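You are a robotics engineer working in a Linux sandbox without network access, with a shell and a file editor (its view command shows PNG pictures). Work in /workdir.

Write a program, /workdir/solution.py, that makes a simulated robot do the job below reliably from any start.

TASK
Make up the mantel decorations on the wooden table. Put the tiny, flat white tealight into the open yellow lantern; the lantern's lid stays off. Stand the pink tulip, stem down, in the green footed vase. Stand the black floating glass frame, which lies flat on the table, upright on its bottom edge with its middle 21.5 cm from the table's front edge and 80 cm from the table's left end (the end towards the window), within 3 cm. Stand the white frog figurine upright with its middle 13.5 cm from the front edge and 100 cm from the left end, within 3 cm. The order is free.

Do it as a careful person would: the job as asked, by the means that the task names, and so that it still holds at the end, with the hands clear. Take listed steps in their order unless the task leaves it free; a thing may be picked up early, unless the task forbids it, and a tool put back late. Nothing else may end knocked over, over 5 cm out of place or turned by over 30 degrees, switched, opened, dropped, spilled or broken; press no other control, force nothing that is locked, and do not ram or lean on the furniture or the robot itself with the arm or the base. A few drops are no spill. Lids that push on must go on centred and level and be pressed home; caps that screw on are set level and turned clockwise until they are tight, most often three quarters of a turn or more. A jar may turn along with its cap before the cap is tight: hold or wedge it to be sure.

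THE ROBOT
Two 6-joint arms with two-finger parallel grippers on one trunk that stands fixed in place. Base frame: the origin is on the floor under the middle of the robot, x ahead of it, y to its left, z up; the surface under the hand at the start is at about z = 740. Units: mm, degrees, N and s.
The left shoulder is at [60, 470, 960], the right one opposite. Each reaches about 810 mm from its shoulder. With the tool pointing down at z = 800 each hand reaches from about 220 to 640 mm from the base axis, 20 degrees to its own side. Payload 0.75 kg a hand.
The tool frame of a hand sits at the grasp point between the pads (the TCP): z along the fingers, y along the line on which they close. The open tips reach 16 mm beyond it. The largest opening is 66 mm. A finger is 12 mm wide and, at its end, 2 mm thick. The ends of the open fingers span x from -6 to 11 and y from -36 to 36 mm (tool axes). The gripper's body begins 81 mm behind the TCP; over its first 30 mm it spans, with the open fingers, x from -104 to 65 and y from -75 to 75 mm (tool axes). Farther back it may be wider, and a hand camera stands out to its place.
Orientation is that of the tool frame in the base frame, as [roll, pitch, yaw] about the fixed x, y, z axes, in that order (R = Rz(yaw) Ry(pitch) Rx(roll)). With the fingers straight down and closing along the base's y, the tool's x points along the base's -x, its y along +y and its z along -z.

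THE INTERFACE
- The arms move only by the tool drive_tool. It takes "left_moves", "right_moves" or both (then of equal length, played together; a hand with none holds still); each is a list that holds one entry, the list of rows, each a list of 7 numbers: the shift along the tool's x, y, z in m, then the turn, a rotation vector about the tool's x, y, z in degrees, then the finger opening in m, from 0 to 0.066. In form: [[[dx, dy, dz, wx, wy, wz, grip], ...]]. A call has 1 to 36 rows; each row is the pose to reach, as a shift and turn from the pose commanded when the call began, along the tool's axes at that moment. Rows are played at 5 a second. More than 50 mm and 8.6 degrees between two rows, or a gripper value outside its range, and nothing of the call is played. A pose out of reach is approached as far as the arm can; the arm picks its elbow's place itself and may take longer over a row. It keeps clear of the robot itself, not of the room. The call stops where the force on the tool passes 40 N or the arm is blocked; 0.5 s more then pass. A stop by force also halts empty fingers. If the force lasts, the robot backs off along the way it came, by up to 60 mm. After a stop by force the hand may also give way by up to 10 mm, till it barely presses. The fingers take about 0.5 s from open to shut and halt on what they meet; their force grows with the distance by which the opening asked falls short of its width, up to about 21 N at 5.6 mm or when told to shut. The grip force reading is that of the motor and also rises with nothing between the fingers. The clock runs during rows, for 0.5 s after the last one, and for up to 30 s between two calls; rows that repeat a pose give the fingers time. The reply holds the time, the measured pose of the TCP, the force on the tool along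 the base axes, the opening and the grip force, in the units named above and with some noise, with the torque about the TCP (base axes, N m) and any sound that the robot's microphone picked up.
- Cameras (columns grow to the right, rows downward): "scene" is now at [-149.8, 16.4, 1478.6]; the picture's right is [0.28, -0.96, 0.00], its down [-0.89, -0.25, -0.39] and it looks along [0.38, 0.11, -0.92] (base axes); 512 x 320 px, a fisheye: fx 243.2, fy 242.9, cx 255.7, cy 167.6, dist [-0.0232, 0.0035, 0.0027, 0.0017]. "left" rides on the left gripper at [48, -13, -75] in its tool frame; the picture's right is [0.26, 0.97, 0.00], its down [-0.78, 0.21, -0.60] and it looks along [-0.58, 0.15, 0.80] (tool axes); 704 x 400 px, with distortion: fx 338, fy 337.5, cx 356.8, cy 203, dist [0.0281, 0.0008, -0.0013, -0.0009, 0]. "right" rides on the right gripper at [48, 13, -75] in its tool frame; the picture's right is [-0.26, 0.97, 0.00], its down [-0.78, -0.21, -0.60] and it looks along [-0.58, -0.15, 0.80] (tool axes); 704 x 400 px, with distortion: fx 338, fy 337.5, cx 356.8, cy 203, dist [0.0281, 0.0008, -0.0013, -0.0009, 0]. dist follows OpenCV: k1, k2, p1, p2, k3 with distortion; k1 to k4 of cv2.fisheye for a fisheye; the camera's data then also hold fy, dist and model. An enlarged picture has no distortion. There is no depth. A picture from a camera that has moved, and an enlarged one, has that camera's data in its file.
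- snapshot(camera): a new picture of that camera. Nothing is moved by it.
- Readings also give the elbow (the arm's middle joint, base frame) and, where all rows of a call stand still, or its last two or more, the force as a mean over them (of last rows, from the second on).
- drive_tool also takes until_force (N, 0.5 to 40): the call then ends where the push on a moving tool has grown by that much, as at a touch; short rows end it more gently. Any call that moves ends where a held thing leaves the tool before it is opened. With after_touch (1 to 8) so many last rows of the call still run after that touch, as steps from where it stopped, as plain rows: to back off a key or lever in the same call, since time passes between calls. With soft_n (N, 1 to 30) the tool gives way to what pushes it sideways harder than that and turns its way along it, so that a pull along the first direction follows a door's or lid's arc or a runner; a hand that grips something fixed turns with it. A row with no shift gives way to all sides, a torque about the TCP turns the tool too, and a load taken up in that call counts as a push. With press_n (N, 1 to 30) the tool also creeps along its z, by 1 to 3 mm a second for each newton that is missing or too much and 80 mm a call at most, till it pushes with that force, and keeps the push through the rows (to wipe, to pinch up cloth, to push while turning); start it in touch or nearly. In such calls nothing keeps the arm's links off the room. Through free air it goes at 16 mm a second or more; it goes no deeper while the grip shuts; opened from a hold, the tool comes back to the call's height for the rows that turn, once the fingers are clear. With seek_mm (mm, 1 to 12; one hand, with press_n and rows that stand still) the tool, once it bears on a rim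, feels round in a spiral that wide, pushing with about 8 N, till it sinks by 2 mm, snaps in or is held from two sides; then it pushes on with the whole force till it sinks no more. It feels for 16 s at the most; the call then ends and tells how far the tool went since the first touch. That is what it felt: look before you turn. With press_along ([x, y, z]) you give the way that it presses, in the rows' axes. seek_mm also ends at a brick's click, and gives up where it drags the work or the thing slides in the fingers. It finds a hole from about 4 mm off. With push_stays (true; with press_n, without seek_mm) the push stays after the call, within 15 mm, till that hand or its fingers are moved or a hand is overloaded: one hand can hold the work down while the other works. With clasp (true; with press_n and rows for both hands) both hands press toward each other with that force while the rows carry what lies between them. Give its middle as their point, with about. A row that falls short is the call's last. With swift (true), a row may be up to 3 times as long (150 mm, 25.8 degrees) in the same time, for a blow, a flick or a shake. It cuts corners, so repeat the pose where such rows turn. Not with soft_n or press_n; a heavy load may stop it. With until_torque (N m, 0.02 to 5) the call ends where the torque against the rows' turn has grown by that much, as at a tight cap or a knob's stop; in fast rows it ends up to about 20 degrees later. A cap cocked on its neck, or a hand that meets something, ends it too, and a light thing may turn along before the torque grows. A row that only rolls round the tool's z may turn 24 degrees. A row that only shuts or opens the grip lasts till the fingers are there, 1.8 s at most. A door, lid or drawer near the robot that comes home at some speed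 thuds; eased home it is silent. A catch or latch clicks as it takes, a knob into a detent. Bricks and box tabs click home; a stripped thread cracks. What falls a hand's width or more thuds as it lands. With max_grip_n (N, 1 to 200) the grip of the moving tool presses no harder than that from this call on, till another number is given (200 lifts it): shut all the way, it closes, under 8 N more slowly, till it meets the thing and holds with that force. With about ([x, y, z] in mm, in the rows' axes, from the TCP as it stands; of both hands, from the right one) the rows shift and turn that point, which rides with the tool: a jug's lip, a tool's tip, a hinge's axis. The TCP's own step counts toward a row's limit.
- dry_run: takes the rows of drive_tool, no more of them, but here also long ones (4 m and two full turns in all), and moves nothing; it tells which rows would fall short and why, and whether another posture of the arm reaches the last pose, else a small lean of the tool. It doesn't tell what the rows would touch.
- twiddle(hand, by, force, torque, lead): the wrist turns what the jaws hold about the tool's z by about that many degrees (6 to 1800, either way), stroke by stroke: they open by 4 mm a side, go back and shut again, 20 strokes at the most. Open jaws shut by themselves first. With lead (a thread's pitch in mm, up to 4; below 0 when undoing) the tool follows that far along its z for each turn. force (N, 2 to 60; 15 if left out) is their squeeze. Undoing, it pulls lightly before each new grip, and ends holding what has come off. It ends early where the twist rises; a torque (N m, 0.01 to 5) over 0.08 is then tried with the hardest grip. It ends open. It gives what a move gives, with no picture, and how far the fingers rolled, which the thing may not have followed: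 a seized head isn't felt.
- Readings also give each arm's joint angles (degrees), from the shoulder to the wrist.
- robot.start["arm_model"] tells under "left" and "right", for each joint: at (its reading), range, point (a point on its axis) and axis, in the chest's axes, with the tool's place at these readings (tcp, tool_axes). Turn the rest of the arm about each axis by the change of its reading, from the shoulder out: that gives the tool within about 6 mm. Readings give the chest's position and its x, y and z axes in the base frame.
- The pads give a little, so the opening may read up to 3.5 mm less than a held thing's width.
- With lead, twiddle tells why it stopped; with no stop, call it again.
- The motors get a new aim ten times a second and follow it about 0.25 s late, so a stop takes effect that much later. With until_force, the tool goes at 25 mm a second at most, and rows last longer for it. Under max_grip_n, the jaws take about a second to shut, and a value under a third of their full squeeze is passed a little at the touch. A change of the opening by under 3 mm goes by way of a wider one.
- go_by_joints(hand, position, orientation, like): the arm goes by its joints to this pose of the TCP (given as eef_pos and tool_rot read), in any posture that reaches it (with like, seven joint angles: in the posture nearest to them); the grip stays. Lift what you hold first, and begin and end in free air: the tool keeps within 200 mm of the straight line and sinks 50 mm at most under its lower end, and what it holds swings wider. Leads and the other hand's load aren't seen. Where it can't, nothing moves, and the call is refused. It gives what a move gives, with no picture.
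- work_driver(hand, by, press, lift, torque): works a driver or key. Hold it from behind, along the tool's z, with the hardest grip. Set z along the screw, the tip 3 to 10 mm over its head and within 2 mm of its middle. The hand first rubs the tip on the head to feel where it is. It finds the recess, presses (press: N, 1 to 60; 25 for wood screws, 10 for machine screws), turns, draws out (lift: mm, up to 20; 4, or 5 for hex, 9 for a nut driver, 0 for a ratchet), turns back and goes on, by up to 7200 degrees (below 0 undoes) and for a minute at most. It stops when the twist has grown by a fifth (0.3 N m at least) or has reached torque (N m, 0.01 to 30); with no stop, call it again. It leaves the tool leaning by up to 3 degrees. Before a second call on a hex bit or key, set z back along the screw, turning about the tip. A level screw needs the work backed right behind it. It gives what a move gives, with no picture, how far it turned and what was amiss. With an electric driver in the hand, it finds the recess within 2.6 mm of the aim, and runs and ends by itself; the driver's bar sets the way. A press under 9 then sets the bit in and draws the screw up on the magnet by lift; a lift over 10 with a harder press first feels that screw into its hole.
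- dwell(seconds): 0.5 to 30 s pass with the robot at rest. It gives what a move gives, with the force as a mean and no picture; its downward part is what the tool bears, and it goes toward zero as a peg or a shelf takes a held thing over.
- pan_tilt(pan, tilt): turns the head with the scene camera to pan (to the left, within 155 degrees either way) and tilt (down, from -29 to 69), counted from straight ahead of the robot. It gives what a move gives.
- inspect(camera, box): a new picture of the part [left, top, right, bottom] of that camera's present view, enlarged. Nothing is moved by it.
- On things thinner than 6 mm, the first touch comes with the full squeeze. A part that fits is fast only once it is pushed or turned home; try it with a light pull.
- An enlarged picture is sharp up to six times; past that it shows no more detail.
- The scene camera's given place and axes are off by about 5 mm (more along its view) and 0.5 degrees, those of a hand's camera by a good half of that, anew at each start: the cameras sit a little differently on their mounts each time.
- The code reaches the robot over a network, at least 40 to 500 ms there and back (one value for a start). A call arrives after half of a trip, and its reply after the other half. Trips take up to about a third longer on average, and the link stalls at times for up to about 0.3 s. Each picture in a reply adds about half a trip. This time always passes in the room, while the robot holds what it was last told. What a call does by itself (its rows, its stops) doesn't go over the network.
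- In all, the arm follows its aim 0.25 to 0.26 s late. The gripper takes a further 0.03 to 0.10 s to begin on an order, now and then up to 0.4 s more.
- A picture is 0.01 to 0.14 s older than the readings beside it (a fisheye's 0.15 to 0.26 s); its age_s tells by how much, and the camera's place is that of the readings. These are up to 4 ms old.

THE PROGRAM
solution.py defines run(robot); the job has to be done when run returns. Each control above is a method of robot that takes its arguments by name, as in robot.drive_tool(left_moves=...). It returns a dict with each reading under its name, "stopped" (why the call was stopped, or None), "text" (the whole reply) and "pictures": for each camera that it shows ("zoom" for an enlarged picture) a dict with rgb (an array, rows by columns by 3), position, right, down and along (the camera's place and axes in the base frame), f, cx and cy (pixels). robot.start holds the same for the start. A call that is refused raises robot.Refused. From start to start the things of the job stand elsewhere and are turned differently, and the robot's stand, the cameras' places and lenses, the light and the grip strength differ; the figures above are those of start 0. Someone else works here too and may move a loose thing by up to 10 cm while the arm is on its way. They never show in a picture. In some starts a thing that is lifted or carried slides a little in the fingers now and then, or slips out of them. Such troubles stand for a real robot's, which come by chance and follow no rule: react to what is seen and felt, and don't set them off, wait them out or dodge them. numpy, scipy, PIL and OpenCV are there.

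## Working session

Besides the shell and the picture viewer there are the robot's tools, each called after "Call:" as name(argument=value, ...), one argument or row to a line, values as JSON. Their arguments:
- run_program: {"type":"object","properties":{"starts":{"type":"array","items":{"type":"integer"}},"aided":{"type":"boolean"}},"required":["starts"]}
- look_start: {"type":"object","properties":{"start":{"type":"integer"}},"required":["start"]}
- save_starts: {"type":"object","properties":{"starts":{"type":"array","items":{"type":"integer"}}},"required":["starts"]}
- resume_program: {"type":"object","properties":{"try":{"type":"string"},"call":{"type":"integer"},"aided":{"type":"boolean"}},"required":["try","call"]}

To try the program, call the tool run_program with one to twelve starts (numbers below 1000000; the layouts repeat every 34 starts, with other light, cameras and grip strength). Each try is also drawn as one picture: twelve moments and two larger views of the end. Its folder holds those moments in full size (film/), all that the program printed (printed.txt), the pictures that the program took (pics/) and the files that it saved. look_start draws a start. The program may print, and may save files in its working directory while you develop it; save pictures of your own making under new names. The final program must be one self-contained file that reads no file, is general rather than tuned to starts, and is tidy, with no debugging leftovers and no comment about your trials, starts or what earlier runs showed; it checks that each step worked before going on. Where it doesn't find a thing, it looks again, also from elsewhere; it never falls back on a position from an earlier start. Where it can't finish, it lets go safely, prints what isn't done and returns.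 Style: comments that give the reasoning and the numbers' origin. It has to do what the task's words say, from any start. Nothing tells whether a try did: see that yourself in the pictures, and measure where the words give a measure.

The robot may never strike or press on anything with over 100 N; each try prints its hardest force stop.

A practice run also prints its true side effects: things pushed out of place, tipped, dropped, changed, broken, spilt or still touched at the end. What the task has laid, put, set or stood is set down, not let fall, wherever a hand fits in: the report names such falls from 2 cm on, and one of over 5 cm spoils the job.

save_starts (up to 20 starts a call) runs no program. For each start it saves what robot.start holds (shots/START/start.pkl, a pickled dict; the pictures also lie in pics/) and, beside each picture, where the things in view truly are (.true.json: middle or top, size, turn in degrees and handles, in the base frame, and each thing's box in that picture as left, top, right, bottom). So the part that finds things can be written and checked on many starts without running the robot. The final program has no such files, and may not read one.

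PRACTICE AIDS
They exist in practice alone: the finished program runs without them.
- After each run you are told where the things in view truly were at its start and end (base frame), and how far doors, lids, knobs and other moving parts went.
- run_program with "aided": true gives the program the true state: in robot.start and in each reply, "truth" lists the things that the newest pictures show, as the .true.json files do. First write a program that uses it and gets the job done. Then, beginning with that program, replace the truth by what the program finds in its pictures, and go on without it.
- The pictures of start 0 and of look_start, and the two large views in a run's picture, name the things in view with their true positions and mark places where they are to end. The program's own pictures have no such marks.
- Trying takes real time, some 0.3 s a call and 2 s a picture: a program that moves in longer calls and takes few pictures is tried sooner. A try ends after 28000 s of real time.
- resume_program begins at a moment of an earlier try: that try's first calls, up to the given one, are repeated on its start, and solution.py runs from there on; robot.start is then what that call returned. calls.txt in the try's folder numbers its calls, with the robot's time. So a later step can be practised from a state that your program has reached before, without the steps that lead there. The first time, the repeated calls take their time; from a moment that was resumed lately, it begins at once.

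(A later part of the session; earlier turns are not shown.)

```bash
cd /workdir && cat src/c_seeing.py
```

```text
# ------------------------------------------------------------------ seeing

def silhouette(view, parts, margin=0):
    """The window of a picture that some convex parts (in pixels) cover, and their mask in it."""
    every = np.concatenate(parts)
    size = np.array(view.rgb.shape[1::-1])
    low = np.clip(np.floor(every.min(0)) - margin, 0, size - 1).astype(int)
    high = np.clip(np.ceil(every.max(0)) + margin + 1, low + 1, size).astype(int)
    mask = np.zeros((high - low)[::-1], np.uint8)
    for part in parts:   # in sixteenths of a pixel
        cv2.fillConvexPoly(mask, cv2.convexHull(np.round((part - low) * 16).astype(np.int32)), 1, cv2.LINE_8, 4)
    return (slice(low[1], high[1]), slice(low[0], high[0])), mask


def cover(view, parts, grow):
    """Mask of the whole picture for convex parts in the base frame, grown by some pixels."""
    covered = np.zeros(view.rgb.shape[:2], np.uint8)
    ahead = [part[view.depth(part) > 5] for part in parts]
    pixels = [view.pixels(part) for part in ahead if len(part) > 2]
    if pixels:
        window, mask = silhouette(view, pixels)
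        covered[window] = mask
    return cv2.dilate(covered, np.ones((2 * grow + 1,) * 2, np.uint8)) > 0


def log_colour(rgb):
    """Red over green, green over blue, and brightness, as logarithms: shade changes only the last."""
    r, g, b = cv2.split(np.log(cv2.GaussianBlur(rgb.astype(np.float32), (0, 0), 0.7) + 4))
    return np.dstack([r - g, g - b, (r + g + b) / 3])


def colour_votes(colour, tone):
    """From -1 (surely not that colour) to 1, for log colours less the wood's.

    Against the wood, yellow is (+0.1, +1.0), green (-0.45, +0.5), pink (+0.65, -0.4) and
    white (-0.18, -0.24) under any light. Each limit lies about half way.
    """
    red, blue, light = cv2.split(tone)
    margins = {"yellow": [(blue - 0.45) / 0.2, (red + 0.27) / 0.08],
               "green": [(-0.25 - red) / 0.1, (blue + 0.05) / 0.1],
               "pink": [(red - 0.3) / 0.15, (-0.12 - blue) / 0.1],
               "white": [(-0.12 - blue) / 0.06, (-0.04 - red) / 0.05, (red + 0.3) / 0.05, (blue + 0.45) / 0.08,
                         (light + 0.8) / 0.2],
               "black": [(-0.65 - light) / 0.25]}[colour]
    return np.clip(np.minimum.reduce(margins), -1, 1)


class Look:
    """A view with its colours told against the table's wood, and the robot's place in it."""

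    def __init__(self, view, wood, robot_parts):
        """`wood` is the camera's last log colour of the table, in case this view shows too little."""
        self.view = view
        self.robot = cover(view, robot_parts, 4)
        self.blank = view.rgb.max(2) == 0
        colours = log_colour(view.rgb)
        red, blue, _ = cv2.split(colours)
        wooden = (abs(red - 0.2) < 0.14) & (abs(blue - 0.25) < 0.13) & cover(view, [TABLE_TOP], 0) & ~self.robot
        self.wood = np.median(colours[wooden], axis=0) if wood is None or wooden.mean() > 0.15 else wood
        self.tone = colours - self.wood

    def votes(self, shape, others):
        """A map of votes for each of a shape's colours, with 0 where nothing can be told.

        Other things may hide the shape, and they account for their own colours and for white
        (their gloss). The robot accounts for black and white.
        """
        screens = [(self.robot, ["black"])]
        screens += [(cover(self.view, thing.parts(), 2), thing.shape.colours) for thing in others]
        maps = {}
        for colour in shape.colours:
            votes = maps[colour] = colour_votes(colour, self.tone)
            votes[self.blank] = 0
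            for screen, colours in screens:
                votes[screen] = 0 if colour in [*colours, "white"] else np.maximum(votes[screen], 0)
        return maps


class Match(NamedTuple):
    """How a pose fits the pictures."""

    pose: Pose
    score: float    # votes within the outline, in square mm
    seen: float     # share of the thing that is in sight, in the best view
    purity: float   # share of that which has the right colour
    spill: float    # share of a band round the outline that has the colour too

    @property
    def good(self):
        return self.seen > 0.25 and self.purity > 0.72 and self.spill < 0.3


def stands(pose):
    return pose.axes[2, 2] > 0.9


class Fitter:
    """Fits a shape's outline to the colours in some looks."""

    CELL = 4.0   # of the coarse search, in mm: under the thickness of the tulip's stem

    def __init__(self, shape, looks, others):
        self.shape = shape
        self.sources = [(look.view, look.votes(shape, others)) for look in looks]
        self.cuts = np.cumsum([len(points) for _, points in shape.parts])[:-1]

    def _outlines(self, pose, band=0.0):
        """For each view and colour: the votes near the outline, its mask, and mm per pixel."""
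        points = pose.apply(self.shape.points)
        for view, maps in self.sources:
            depth = view.depth(points)
            if depth.min() < 15:   # beside or behind the lens
                continue
            pixel = depth.mean() / view.focal[0]
            parts = np.split(view.pixels(points), self.cuts)
            for colour, votes in maps.items():
                own = [part for part, (tint, _) in zip(parts, self.shape.parts) if tint == colour]
                window, mask = silhouette(view, own, int(band / pixel))
                yield votes[window], mask, pixel

    def score(self, pose):
        return sum(cv2.mean(votes, mask)[0] * cv2.countNonZero(mask) * pixel ** 2
                   for votes, mask, pixel in self._outlines(pose))

    def judge(self, pose):
        agree, clash, spilt, around = np.full(4, 1e-6)
        for votes, mask, pixel in self._outlines(pose, band=10):
            gap = cv2.distanceTransform(1 - mask, cv2.DIST_L2, 3) * pixel
            inside, band = votes[mask > 0] * pixel ** 2, votes[(gap > 3) & (gap < 10)] * pixel ** 2
            agree += inside[inside > 0].sum()
            clash -= inside[inside < 0].sum()
            spilt += band[band > 0].sum()
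            around += np.abs(band).sum()
        seen = 0.0
        for view, maps in self.sources:
            points = pose.apply([point for _, point in self.shape.probes])
            pixels = np.round(view.pixels(points)).astype(int)
            seen = max(seen, np.mean([shown and maps[colour][v, u] != 0 for (colour, _), (u, v), shown
                                      in zip(self.shape.probes, pixels, view.shows(points))]))
        return Match(pose, agree - clash, seen, agree / (agree + clash), spilt / around)

    def polish(self, pose, moves, about=None, steps=(6, 1.5)):
        """The best pose nearby. Each row of `moves` is a shift and turn worth about 1 mm."""
        def at(x):
            change = x @ moves
            return pose.turned(turn(change[3:]), about).shifted(change[:3])

        x = np.zeros(len(moves))
        for step in steps:   # the small pull towards the start keeps what is not seen from drifting
            x = minimize(lambda x: 0.5 * norm(x) - self.score(at(x)), x, method="Nelder-Mead",
                         options={"initial_simplex": x + np.r_[[0 * x], step * np.eye(len(x))],
                                  "xatol": step / 8, "fatol": np.inf, "maxfev": 50 * len(x)}).x
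        return self.judge(at(x))

    def settle(self, pose):
        """Polish a pose by sliding and turning it on the table."""
        moves = [*np.eye(6)[:2]]
        if not self.shape.is_round:
            moves.append(np.r_[0, 0, 0, UP * np.degrees(1 / self.shape.reach)])
        if self.shape is TULIP:   # it also rolls, and 3 degrees are 1 mm at its leaves
            moves.append(np.r_[0, 0, 0, 3 * pose.axes[:, 0]])
        if self.shape is FROG and not stands(pose):
            return self.polish(pose, np.eye(6)[[0, 1, 3, 4, 5]], pose.apply(FROG_BELLY))
        return self.polish(pose, np.array(moves))

    def sweep(self, low, high, count=3):
        """Try every resting pose in a stretch of the table, coarsely; the best few, polished."""
        pad = int(self.shape.reach / self.CELL) + 2
        size = ((high - low) / self.CELL).astype(int)
        cells = (np.mgrid[-pad:size[0] + pad, -pad:size[1] + pad].reshape(2, -1).T) * self.CELL + low
        layers = {}

        def layer(colour, height):
            """Votes on a level plane; wide patches count little, and hidden ones a little against."""
            if (colour, height) not in layers:
                points = np.c_[cells, np.full(len(cells), TABLE_Z + height)]
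                total = sum(sample(maps[colour], view.pixels(points).reshape(*(size + 2 * pad), 2))
                            * (view.depth(points) > 15).reshape(size + 2 * pad) for view, maps in self.sources)
                wide = cv2.GaussianBlur(np.maximum(total, 0), (0, 0), self.shape.girth / self.CELL)
                layers[colour, height] = total - wide - 0.3 * (total == 0)
            return layers[colour, height]

        best, which, tried = np.full(size, -np.inf), np.zeros(size, int), []
        stride = np.degrees(2.5 * self.CELL / self.shape.reach)
        for rest in self.shape.rests:
            for yaw in [0] if self.shape.is_round else np.arange(0, 360, stride):
                pose = Pose(UP * TABLE_Z, rot_z(yaw)) @ rest
                total = np.zeros(size, np.float32)
                for (colour, _), (x, y, z) in zip(self.shape.probes, pose.apply([p for _, p in self.shape.probes])):
                    i, j = round(x / self.CELL) + pad, round(y / self.CELL) + pad
                    total += layer(colour, 7 * round((z - TABLE_Z) / 7))[i:i + size[0], j:j + size[1]]
                which[total > best] = len(tried)
                best = np.maximum(best, total)
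                tried.append(pose)
        matches = []
        for _ in range(count):
            i, j = np.unravel_index(best.argmax(), size)
            matches.append(self.settle(tried[which[i, j]].shifted(at_height(low + self.CELL * np.array([i, j]), 0))))
            best[max(i - 12, 0):i + 13, max(j - 12, 0):j + 13] = -np.inf
        return matches


def stem_maps(look, near):
    """Where a picture shows something thin and green near a point (0 to 1), and where that can be told.

    Before a green patch that is wider than the leaves, such as the bottle, it cannot.
    """
    pixel = look.view.depth(near)[0] / look.view.focal[0]
    green = patches = np.uint8(colour_votes("green", look.tone) > -0.5)   # so thin a stem blurs into the wall
    for operation, size in ((cv2.MORPH_CLOSE, 12), (cv2.MORPH_OPEN, 30), (cv2.MORPH_DILATE, 10)):
        patches = cv2.morphologyEx(patches, operation,
                                   cv2.getStructuringElement(cv2.MORPH_ELLIPSE, (int(size / pixel) | 1,) * 2))
    thin = np.tanh(3 * cv2.GaussianBlur(np.float32(green > patches), (0, 0), 2.5 / pixel))
    return thin, np.maximum(thin, (patches == 0) & ~look.robot)


def first_step(look, hidden, start, length, width):
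    """How far from a pose, along its x, the tone first steps all across a width (y); and how sharply.

    The step is taken over 4 mm and averaged across what shows of the width, 21 cm at the least.
    So grain and single things stay under 0.07, while the table's edges reach 0.2.
    """
    grid = np.mgrid[:length, :width:3, :1].reshape(3, -1).T
    pixels = look.view.pixels(start.apply(grid)).reshape(length, -1, 2)
    strip, shown = sample(look.tone, pixels), sample(np.float32(~hidden), pixels) > 0.99
    both = shown[:-4] & shown[4:]
    steps = np.clip((strip[:-4] - strip[4:]) * [2, 2, 1], -0.3, 0.3) * both[..., None]
    size = lengths(steps.sum(1)) / np.maximum(both.sum(1), 70)
    if size.max() < 0.11:
        return None, 0
    rows = np.flatnonzero(size > 0.11)[0] + np.arange(-1, 6)
    weights = size.take(rows, mode="clip") ** 2
    return rows @ weights / weights.sum() + 2, weights.sum()


def find_table(look):
    """The pose of the table's front left corner (x inwards, y to the left), from a mosaic.

    Both edges are sought outwards from the middle of the top. Beyond the front edge lies the
    darker wood of the rim; where the table stands close, the robot's plate hides all but its ends.
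    """
    def grown(mask):
        return cv2.dilate(np.uint8(mask | look.robot | look.blank), np.ones((5, 5))) > 0

    middle = Pose(np.array([540, 400, TABLE_Z]), rot_z(90))
    vessels = np.maximum(colour_votes("yellow", look.tone), colour_votes("green", look.tone)) > 0
    to_end, _ = first_step(look, grown(vessels), middle, 540, 220)
    if to_end is None:
        raise Trouble("the table's left end was not seen")
    end = middle.apply([to_end, 110, 0])
    red, blue, _ = cv2.split(look.tone)
    not_wood = grown((red < -0.13) | (red > 0.3) | (blue < -0.16) | (blue > 0.4))
    # The table stands square to the robot, but the calibration may turn the map by a degree.
    starts = [Pose(end, rot_z(180 + yaw)) @ Pose(np.array([0, 8.0, 0])) for yaw in np.arange(-2, 2.01, 0.1)]
    start, to_front, _ = max(((start, *first_step(look, not_wood, start, 270, 1700)) for start in starts),
                             key=lambda found: found[2])
    if to_front is None:
        raise Trouble("the table's front edge was not seen")
    # The rim is rounded and turns dark some 8 mm down, which from the head looks 5 mm nearer.
    return start @ Pose(np.array([to_front - 5, -8, 0]), rot_z(180))


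def surroundings(points, margin):
    """Some points, each shifted by a margin both ways along each axis."""
    return np.concatenate([np.add(points, shift) for shift in margin * np.r_[np.eye(3), -np.eye(3)]])


class Thing:
    def __init__(self, name, shape):
        self.name, self.shape = name, shape
        self.pose = None      # None while its place is not known
        self.seen = False     # whether the last look at it bore the pose out
        self.resting = True   # on the table; if not, it is in a hand or in its vessel

    def parts(self):
        return [self.pose.apply(points) for _, points in self.shape.parts]

    def points(self):
        return self.pose.apply(self.shape.points)


def turn_on_table(shape, old, new):
    """The turn about the vertical from one pose to another; a tulip's roll is left out."""
    return np.eye(3) if shape.is_round else rot_z(heading(new.axes @ shape.pointer) - heading(old.axes @ shape.pointer))


def nearest_rest(thing):
    """The pose of rest on the table that is nearest to the thing's pose."""
    rest = max(thing.shape.rests, key=lambda rest: rest.axes[2] @ thing.pose.axes[2])
    return Pose(at_height(thing.pose.position, TABLE_Z), turn_on_table(thing.shape, rest, thing.pose)) @ rest


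class Scene:
    """Where the table and the things are, kept up to date by looking."""

    def __init__(self, eyes):
        self.eyes, self.arms = eyes, eyes.arms
        self.wood = {}
        # The big ones come first: once placed, they account for their pixels.
        self.things = [Thing("lantern", LANTERN), Thing("lid", LID), Thing("vase", VASE), Thing("frame", FRAME),
                       Thing("frog", FROG), Thing("tulip", TULIP), Thing("tealight", TEALIGHT)]
        self.lantern, _, self.vase, self.frame, self.frog, self.tulip, self.tealight = self.things
        for arm, _, view, *_ in eyes.sightings:   # the hand cameras learn the wood's colour
            self._look(arm.side, view, [])
        self.table = find_table(self._look("scene", mosaic(eyes.tiles), [box(*PLATE.T)]))

    def _look(self, camera, view, robot_parts):
        look = Look(view, self.wood.get(camera), robot_parts)
        self.wood[camera] = look.wood
        return look

    def by_head(self, view):
        parts = [part for arm in self.arms.values() for part in arm_parts(arm)]
        return self._look("scene", view, parts + [box(*PLATE.T)])

    def by_hand(self, arm, points=None):
        parts = [part for each in self.arms.values() for part in arm_parts(each, fingers_only=each is arm)]
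        return self._look(arm.side, self.eyes.hand(arm, points), parts + [skin(box(*PLATE.T), 60)])

    def on_table(self, depth, from_left):
        return self.table.apply([depth, -from_left, 0])

    def kept_out(self, point):
        """Whether a point is off the table or among the other things; wall and clock are white too."""
        depth, from_left, _ = self.table.local(point) * [1, -1, 1]
        return min(depth, from_left - 20) < 0 or any(near + 10 < depth < far and left < from_left < right
                                                     for (near, far), (left, right), _ in KEEP_OUT)

    def known(self):
        return [thing for thing in self.things if thing.pose is not None]

    def room(self, points, but):
        """How far each point is from all that stands on the table, but for one thing."""
        on_table = self.table.local(points) * [1, -1, 1]
        return np.min([thing.shape.distance(thing.pose.local(points)) for thing in self.known() if thing is not but]
                      + [to_box(on_table, *corners) for corners in KEEP_OUT_CORNERS], axis=0)

    def fitter(self, thing, looks, shape=None):
        return Fitter(shape or thing.shape, looks, [other for other in self.known() if other is not thing])

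    def update(self, thing, looks):
        """Find a thing on the table in these looks, first where it was, then anywhere."""
        fitter, matches, gone = self.fitter(thing, looks), [], False
        thing.seen = False
        if thing.pose is not None:
            before = fitter.judge(thing.pose)
            if before.seen < 0.25:   # hidden: nothing speaks against its place
                return
            matches, gone = [fitter.settle(thing.pose)], before.seen > 0.4 and before.purity < 0.5
        if not any(match.good and match.purity > 0.82 for match in matches):
            corners = np.array([self.on_table(-10, 1600), self.on_table(380, 0)])[:, :2]
            matches += fitter.sweep(corners.min(0), corners.max(0))
        matches = [match for match in matches if match.good and not self.kept_out(match.pose.position)]
        if matches:
            thing.pose, thing.seen = max(matches, key=lambda m: m.score * (1 - 2 * m.spill)).pose, True
        elif gone:
            thing.pose = None

    def look_round(self, point, arm=None, radius=260):
        """Look at the things within a radius of a point, by the head and perhaps a hand."""
        near = [thing for thing in self.known() if thing.resting and norm((point - thing.pose.position)[:2]) < radius]
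        looks = [self.by_hand(arm)] if arm else []
        zooms = []
        for thing in near:
            if not any(zoom.shows(thing.points(), 20).all() for zoom in zooms):
                zooms.append(self.eyes.zoom(surroundings(thing.points(), 40), 60))
        looks += [self.by_head(zoom) for zoom in zooms]
        for thing in self.things:
            if thing in near or thing.pose is None:
                self.update(thing, looks)

    def look_everywhere(self):
        looks = [self.by_head(mosaic(self.eyes.scan()))]
        for thing in self.things:
            if thing.resting:
                self.update(thing, looks)

    def from_two_sides(self, points, watcher):
        """Looks by the head and by a hand that watches from the side: one alone shows no depth."""
        return [self.by_head(self.eyes.zoom(points)), self.by_hand(watcher, points)]

    def held_tulip(self, watcher):
        """The tulip's pose, by where its bare stem hangs from the fingers; None if not within 20 degrees."""
        before = self.tulip.pose
        # Half a degree is 2 mm at the stem's end, and a roll by 45 degrees 5 mm at its bend.
        roll, *swing = np.mgrid[-135:181:45, -20:20.1:0.5, -20:20.1:0.5].reshape(3, -1)
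        axes = before.axes @ Rotation.from_euler("xyz", np.transpose([roll, *swing]), degrees=True).as_matrix()
        stems = before.position + BARE_STEM @ axes.transpose(0, 2, 1)
        green, told = np.zeros((2, len(stems)))
        for look in self.from_two_sides(surroundings(self.tulip.points(), 60), watcher):
            pixels = look.view.pixels(stems.reshape(-1, 3)).reshape(8, -1, len(BARE_STEM), 2)
            for total, layer in zip((green, told), stem_maps(look, before.position)):
                total += np.concatenate([sample(layer, part) for part in pixels]).mean(1)
        best = np.argmax(green - 0.015 * np.hypot(*swing) - 0.0005 * abs(roll))   # in doubt it has not moved
        return Pose(before.position, axes[best]) if green[best] > max(0.5, 0.65 * told[best]) else None

    def held_frog(self, arm):
        """The frog's pose in the fingers, where it can swing about its head; None if that is not seen.

        The hand's own camera counts only while it has the table for a background. Without it the
        head's height is taken as known, for one view shows no depth.
        """
        head, downwards = self.frog.pose.apply(FROG_HEAD), arm.pose.axes[2, 2] < -0.8
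        looks = [self.by_hand(arm)] if downwards else []
        fitter = self.fitter(self.frog, looks + [self.by_head(self.eyes.zoom(surroundings([head], 120)))])
        if fitter.judge(self.frog.pose).seen < 0.3:
            return None
        swung = [self.frog.pose.turned(turn(arm.pose.axes[:, 1] * angle), head) for angle in range(-105, 106, 15)]
        moves = np.eye(6) if downwards else np.eye(6)[[0, 1, 3, 4, 5]]
        match = fitter.polish(max(swung, key=fitter.score), moves, head, (8, 3, 1))
        return match.pose if match.good else None

    def tulip_in_vase(self, watcher):
        """Whether the bloom is over the vase, a stem's length from its floor.

        The stem leans on the neck, by 20 degrees at the most, and its foot slides the other way.
        """
        floor = self.vase.pose.position + UP * VASE_FLOOR
        upright = Pose(floor - UP * STEM_END[0], rot_y(-90))
        fitter = self.fitter(self.tulip, self.from_two_sides(surroundings([upright.position], 90), watcher), BLOOM)
        leans = [upright.turned(turn((a, b, 0)), floor + UP * 60) for a in range(-24, 25, 4) for b in range(-24, 25, 4)]
        match = fitter.polish(max(leans, key=fitter.score), np.eye(6)[:3])
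        stem = match.pose.position - floor
        if match.good and abs(norm(stem) + STEM_END[0]) < 25 and angle_between(stem, UP) < 25:
            self.tulip.pose = match.pose
        return self.tulip.pose is match.pose

    def tealight_in_lantern(self, look):
        """Whether, seen from above, a disc of nearly the tealight's size hides the yellow floor."""
        grid = np.mgrid[-50:51, -50:51].reshape(2, -1).T
        points = self.lantern.pose.position + np.c_[grid, np.full(len(grid), 20)]
        pale = np.where(look.robot, np.float32(0), -colour_votes("yellow", look.tone))
        floor = sample(pale, look.view.pixels(points).reshape(101, 101, 2))
        disc = cv2.getStructuringElement(cv2.MORPH_ELLIPSE, (31, 31)).astype(np.float32)
        share = cv2.filter2D(floor, -1, disc / disc.sum()).ravel()
        return share[lengths(grid) < 35].max() > 0.8
```

```bash
cd /workdir && cat src/e_plans.py
```

```text
# The task's places: mm from the front edge and from the left end.
FRAME_PLACE = (215, 800)
FROG_PLACE = (135, 1000)
BLOOM_OPENING = 44.0   # 7 mm on each side of the bloom
LEG_OPENING = 36.0     # and of the frog's knee


class NoRoom(Trouble):
    """No grasp leaves the hand enough room."""


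class Pick(NamedTuple):
    """How to take a thing up."""

    side: str
    grasp: Pose      # of the tool, in the thing's frame
    opening: float   # to come in with
    way: Way
    merit: float


def sides_by_nearness(point):
    return sorted(MIRROR, key=lambda side: norm(shoulder(side) - point))


def choose_pick(scene, thing, opening, grasp_sets, placing):
    """The pick with the most room both for taking a thing and for what follows.

    `grasp_sets` holds (cost, grasps); the grasps of a set are alike for what follows, and
    placing(pick) gives the merit of that, or None.
    """
    # Where the thing lies close to another, no way of placing it has more room than that.
    hope = np.clip(scene.room(thing.points(), thing).min(), TIGHT, ROOMY) - 2
    best = None
    for rank, side in enumerate(sides_by_nearness(thing.pose.position)):
        mover = Mover(scene, side, opening, [thing])
        for cost, grasps in sorted(grasp_sets, key=lambda entry: entry[0]):
            cost += 4 * rank
            if best is not None and ROOMY - 2 + hope - cost <= best.merit:
                break
            way = mover.best_way([(thing.pose @ grasp, 0) for grasp in grasps])
            if way is None or best is not None and way.merit + hope - cost <= best.merit:
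                continue
            pick = Pick(side, thing.pose.inverse() @ way.pose, opening, way, way.merit - cost)
            merit = placing(pick)
            if merit is not None and (best is None or pick.merit + merit > best.merit):
                best = pick._replace(merit=pick.merit + merit)
    if best is None:
        raise NoRoom(f"no hand has room to take the {thing.name} to its place")
    return best


def cramped(scene, planner):
    """Whether a pick would leave less than 7 mm: the hand and the things are each known to 3 mm."""
    try:
        return planner(scene).way.gap < 7
    except NoRoom:
        return True


def pinch(tips, axes):
    """The tool's pose with its fingertips' middle at a point."""
    return Pose(np.asarray(tips, float) - FINGERTIP * axes[:, 2], axes)


def corner_dip(lean):
    """How far a leaning fingertip's corner reaches past its middle; it is 10 to 12 mm wide."""
    return 6 * abs(np.sin(np.radians(lean)))


def hiding(scene, tool):
    """The cost, up to 5 mm of gap, of a hand that reaches in from the head's side and so hides its load."""
    return 20 * max(0, unit(tool.axes[:2, 2]) @ unit((tool.position - scene.eyes.whole.position)[:2]) - 0.75)


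def tealight_pick(scene):
    """From above with the tips 3 mm off the table. A lean at the pick is the lean at the lantern."""
    grasp_sets = [(0.12 * abs(lean), [pinch(UP * (3 + corner_dip(lean)), rot_z(yaw) @ rot_y(lean) @ DOWN)
                                      for yaw in range(0, 360, 15)])
                  for lean in (0, 10, -10, 20, -20, 30, -30)]

    def placing(pick):
        way = tealight_drop(scene, pick.side, pick.grasp)
        return way and way.merit

    return choose_pick(scene, scene.tealight, 56, grasp_sets, placing)


def tealight_drop(scene, side, grasp):
    """The hand does not fit into the lantern: the tealight goes level, as deep as the fingers go."""
    rim = scene.lantern.pose.position + UP * LANTERN.height
    options = [(Pose(rim - UP * depth, rot_z(spin)) @ grasp, 0.45 * (25 - depth))
               for depth in (25, 15, 5) for spin in range(0, 360, 15)]
    return Mover(scene, side, 2 * TEALIGHT.radius + 6, (), scene.tealight, grasp).best_way(options)


def tulip_pick(scene):
    """By the bloom: the stem below the leaves goes deep into the vase, and between them fingers catch.

    The tips go as far past the bloom's middle as the table allows, 11 mm at the most.
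    """
    tulip = scene.tulip
    level = rot_z(heading(tulip.pose.axes[:, 0]))
    grasp_sets = []
    for along, lean, roll, flip in product((0, -7), (0, 10, -10, 20, -20, 30), (0, 8, -8, 15, -15), (0, 180)):
        pose = pinch(tulip.pose.apply([along, 0, 0]), level @ rot_x(roll) @ rot_y(-lean) @ rot_z(flip) @ DOWN)
        lowest = min(pose.apply(finger)[:, 2].min() for finger in both_fingers(FINGER[0], BLOOM_OPENING))
        past = min(11, (lowest - TABLE_Z - 1.5) / -pose.axes[2, 2])
        if past > 5.5:
            grasp_sets.append((0.1 * abs(lean) + 0.25 * abs(roll) - 0.3 * along,
                               [tulip.pose.inverse() @ backed_off(pose, -past)]))

    def placing(pick):
        if pick.side != sides_by_nearness(scene.vase.pose.position)[0]:   # the other hand is to watch
            return None
        way = tulip_insertion(scene, pick.side, pick.grasp)
        return way and way.merit

    return choose_pick(scene, tulip, BLOOM_OPENING, grasp_sets, placing)


def tulip_insertion(scene, side, grasp):
    """Straight down till the stem's end is 2 mm over the vase's floor, the leaves centred in the neck."""
    floor = scene.vase.pose.position + UP * (VASE_FLOOR + 2)
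    upright = Pose(np.array([0, 5, -STEM_END[0]]), rot_y(-90))
    releaser = Mover(scene, side, WIDE, [scene.tulip])
    options = []
    for spin in range(0, 360, 10):
        pose = Pose(floor, rot_z(spin)) @ upright @ grasp
        q = inverse(side, *pose, PARK)
        back = None if q is None else releaser.trace(q, [backed_off(pose, 70)])
        if back is not None and back[1] >= TIGHT:
            options.append((pose, max(0, ROOMY - back[1]) + hiding(scene, pose)))
    return Mover(scene, side, 30, [scene.vase], scene.tulip, grasp).best_way(options, [UP])


def laying(scene, thing, side, grasp, opening, spots):
    """The way down to the best of some (pose on the table, cost) for a held thing."""
    options = [(pose @ grasp, cost + hiding(scene, pose @ grasp) * (thing is scene.frog)) for pose, cost in spots]
    return Mover(scene, side, opening, (), thing, grasp).best_way(options)


def pick_to_lay(scene, thing, opening, grasp_sets, spots):
    def placing(pick):
        way = laying(scene, thing, pick.side, pick.grasp, opening, spots)
        return way and way.merit

    return choose_pick(scene, thing, opening, grasp_sets, placing)


def berths(scene, thing, start, side, grasps):
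    """Spots where a thing, lying as at `start`, leaves room to spare for one of some grasps."""
    taker = Mover(scene, side, WIDE, [thing])
    lying = start.shifted(-at_height(start.position, TABLE_Z))
    spots = []
    for depth, from_left, yaw in product(range(40, 281, 40), range(100, 1400, 50), range(0, 360, 30)):
        pose = Pose(scene.on_table(depth, from_left), rot_z(yaw)) @ lying
        points = pose.apply(thing.shape.points[::8])
        depths = scene.table.local(points)[:, 0]
        if depths.min() < 20 or depths.max() > 280 or scene.room(points, thing).min() < ROOMY:
            continue
        postures = [inverse(side, *pose @ grasp, PARK) for grasp in grasps]
        room = max((min(taker.gaps(q)[0], 30) - posture_cost(q) for q in postures if q is not None), default=0)
        if room > 10:
            spots.append((pose, (30 - room) / 2 + 0.02 * norm(pose.position - start.position)))
    return sorted(spots, key=lambda spot: spot[1])[:80]


def tulip_berths(scene, start):
    level = Pose(start.position + 4 * UP, rot_z(heading(start.axes[:, 0])))
    grasps = [start.inverse() @ level @ Pose(np.zeros(3), rot_z(flip) @ DOWN) for flip in (0, 180)]
    return berths(scene, scene.tulip, start, sides_by_nearness(scene.vase.pose.position)[0], grasps)


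def stem_pick(scene):
    """By the bare stem, to lay the tulip elsewhere. It lies so low that the tips go to the table."""
    tulip = scene.tulip
    level = rot_z(heading(tulip.pose.axes[:, 0]))
    grasp_sets = []
    for along in (-150, -170, -190, -210):   # the nearer to the bloom, the better it is balanced
        spot = tulip.pose.apply([along, np.interp(along, *np.array(STEM).T[:2]), 0])
        for lean in (0, 15, -15, 30, 45):
            tips = at_height(spot, TABLE_Z + corner_dip(lean))
            grasp_sets.append((0.1 * abs(lean) + 0.08 * (-150 - along),
                               [tulip.pose.inverse() @ pinch(tips, level @ rot_y(-lean) @ rot_z(flip) @ DOWN)
                                for flip in (0, 180)]))
    return pick_to_lay(scene, tulip, 26, grasp_sets, tulip_berths(scene, tulip.pose))


def frame_pick(scene):
    """The top rail is pinched from the face's side, with one fingertip 2 mm off the glass."""
    x, y, _ = FRAME.HALF
    grasp_sets = [(0.1 * abs(lean) + 0.15 * abs(aside),
                   [pinch((aside, y - FRAME.RAIL / 2, FRAME.GLASS + 2 + corner_dip(lean)),
                          rot_y(lean) @ rot_z(flip) @ DOWN)])
                  for lean in (0, 10, -10, 20, -20, 30, -30) for aside in (0, 25, -25) for flip in (0, 180)]
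    return pick_to_carry(scene, scene.frame, 40, grasp_sets, frame_carry)


class Carry(NamedTuple):
    """A low way for a held thing to just above its place, where it is to end, and the merit."""

    path: list
    goal: Pose
    merit: float


def best_carry(scene, side, thing, grasp, width, q, options):
    """The best of (the thing's poses on its way, its goal, cost)."""
    holder, releaser = Mover(scene, side, width, (), thing, grasp), Mover(scene, side, WIDE, [thing])
    best, hope = None, min(holder.gaps(q)[0], ROOMY) - 3
    for poses, goal, cost in sorted(options, key=lambda option: option[2]):
        if best is not None and hope - cost <= best.merit:
            break
        there = holder.trace(q, [pose @ grasp for pose in poses])
        if there is None or there[1] < TIGHT:
            continue
        away = releaser.trace(there[0][-1], [goal @ grasp, backed_off(goal @ grasp, 50)])
        if away is not None and away[1] >= TIGHT:
            merit = min(there[1], away[1], ROOMY) - cost - max(posture_cost(q) for q in there[0][::3])
            if best is None or merit > best.merit:
                best = Carry(there[0], goal, merit)
    return best


def pick_to_carry(scene, thing, opening, grasp_sets, planner):
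    def placing(pick):
        carry = planner(scene, pick.side, pick.grasp, pick.way.path[0], thing.pose)
        return carry and carry.merit

    return choose_pick(scene, thing, opening, grasp_sets, placing)


def frame_carry(scene, side, grasp, q, start):
    """Raise the frame about its bottom edge, then take it to its place 6 mm above the table.

    Held by one rail, the frame can hang but not stick out level, so its bottom edge stays on
    the table up to 60 degrees. It slides along its own length only: a sideways drag would turn
    it in the fingers. Sliding keeps the wrist, which ends 22 cm before it, clear of the robot.
    """
    place = scene.on_table(*FRAME_PLACE)
    across, top = start.axes[:, 0], start.axes[:, 1]
    edge = start.apply(-FRAME.HALF * [0, 1, 1])
    ahead = np.cross(UP, across)
    raised = angle_between(ahead, top)
    wanted = float(np.clip((place - edge) @ ahead + FRAME.HALF[2], 0, 200)) * (raised < 60)
    options = []
    for slide in {wanted, wanted * 0.6, wanted * 0.3}:
        rise = [start.turned(turn(across * (90 - raised) * t), edge)
                .shifted(ahead * slide * t + UP * 6 * np.clip(3 * t - 2, 0, 1)) for t in np.arange(1, 10) / 9]
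        for swing in (0, 15, -15, 30, -30):
            goal = Pose(place, scene.table.axes @ rot_z(swing)) @ FRAME.STANDING
            for height, cost in ((6, 0), (130, 8)):   # the second passes over the frog
                over = [pose.shifted(UP * (TABLE_Z + FRAME.HALF[1] + height - pose.position[2]))
                        for pose in (rise[-1], goal)]
                options.append((rise + over + [goal.shifted(UP * 6)], goal,
                                cost + 0.25 * abs(swing) + 0.03 * (wanted - slide)))
    return best_carry(scene, side, scene.frame, grasp, FRAME.RAIL, q, options)


def frog_spots(scene):
    """At its place, best facing the front. It leans forwards by 4 degrees: from there it settles safely."""
    place = scene.on_table(*FROG_PLACE) + 2 * UP
    return [(Pose(place, scene.table.axes @ rot_z(yaw) @ rot_y(-4)), 0.04 * abs(yaw)) for yaw in range(-180, 180, 15)]


def low_carry(spots):
    """A planner that keeps the frog low over the table where the way is free, so that a slip does no harm."""
    def plan(scene, side, grasp, q, start):
        options = [([start.shifted(UP * height), goal.shifted(UP * height), goal.shifted(UP * 15)], goal,
                    cost + 0.08 * (height - 15)) for (goal, cost), height in product(spots, (15, 60, 130, 260))]
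        return best_carry(scene, side, scene.frog, grasp, 40, q, options)

    return plan


def frog_pick(scene):
    """By the round head, which is over its centre of mass; best from above, and from the face to the back."""
    grasp_sets = [(0.15 * abs(lean) + min(0.2 * abs(twist), 5),
                   [Pose(FROG_HEAD, rot_z(twist) @ rot_x(lean) @ rot_z(flip) @ DOWN)])
                  for lean in range(-60, 61, 15) for twist in (0, 20, -20, 90, 55, -55) for flip in (90, -90)]
    return pick_to_carry(scene, scene.frog, WIDE, grasp_sets, low_carry(frog_spots(scene)[::2]))


def lying_frog_grasps(pose, lean, twist=0):
    """By the sides of the head. The hand leans towards the crown, by what it will point down once that is up."""
    crownwards = Pose(pose.apply(FROG_HEAD), rot_z(heading(pose.axes[:, 2]) + twist))
    return [pose.inverse() @ crownwards @ Pose(np.zeros(3), rot_y(lean) @ rot_z(flip) @ DOWN) for flip in (0, 180)]


def frog_raising_pick(scene):
    grasp_sets = [(rank + 0.25 * abs(twist), [grasp]) for rank, lean in enumerate((45, 30, 60, 15, 0))
                  for twist in (0, 15, -15) for grasp in lying_frog_grasps(scene.frog.pose, lean, twist)]
    return pick_to_lay(scene, scene.frog, WIDE, grasp_sets, frog_spots(scene))


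def frog_berths(scene, start):
    """Where there is room to stand it up. A turn costs, as the hand has to make it close to the table."""
    spots = berths(scene, scene.frog, start, sides_by_nearness(start.position)[0], lying_frog_grasps(start, 15))
    return [(pose, cost + 0.03 * norm(turn_vector(pose.axes @ start.axes.T))) for pose, cost in spots][:30]


def frog_leg_pick(scene):
    """By the folded leg, which is on top when the frog lies on its back, to pull it out of a tight spot."""
    pose = scene.frog.pose
    level = rot_z(heading(pose.axes[:, 2]) + 90)
    fingers = np.concatenate(both_fingers(FINGER_SKIN, LEG_OPENING))
    grasp_sets = []
    for spot, lean, roll, flip in product(FROG_LEG, range(-45, 46, 15), (0, 15, -15, 30, -30), (0, 180)):
        grasp = pose.inverse() @ backed_off(pinch(pose.apply(spot), level @ rot_x(roll) @ rot_y(lean) @ rot_z(flip) @ DOWN), -9)
        if FROG.distance(grasp.apply(fingers)).min() > 1.5:
            grasp_sets.append((0.1 * abs(lean) + 0.2 * abs(roll), [grasp]))
    return pick_to_carry(scene, scene.frog, LEG_OPENING, grasp_sets, low_carry(frog_berths(scene, pose)))


def viewpoint(scene, side, eye, point):
    """The way to where the hand camera is at `eye` and sees a point.

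    It sees from 5 to 66 degrees off the fingers, and past their tips from 35 degrees on.
    """
    sight = point - eye
    aim = rot_z(heading(sight)) @ rot_y(angle_between(sight, UP))
    options = [(Pose(eye, aim @ rot_z(roll) @ rot_y(off)) @ Pose(-HAND_CAMERA), 0.1 * (48 - off))
               for off in (48, 30, 15) for roll in range(0, 360, 30)]
    return Mover(scene, side, WIDE).best_way(options, [UP])
```

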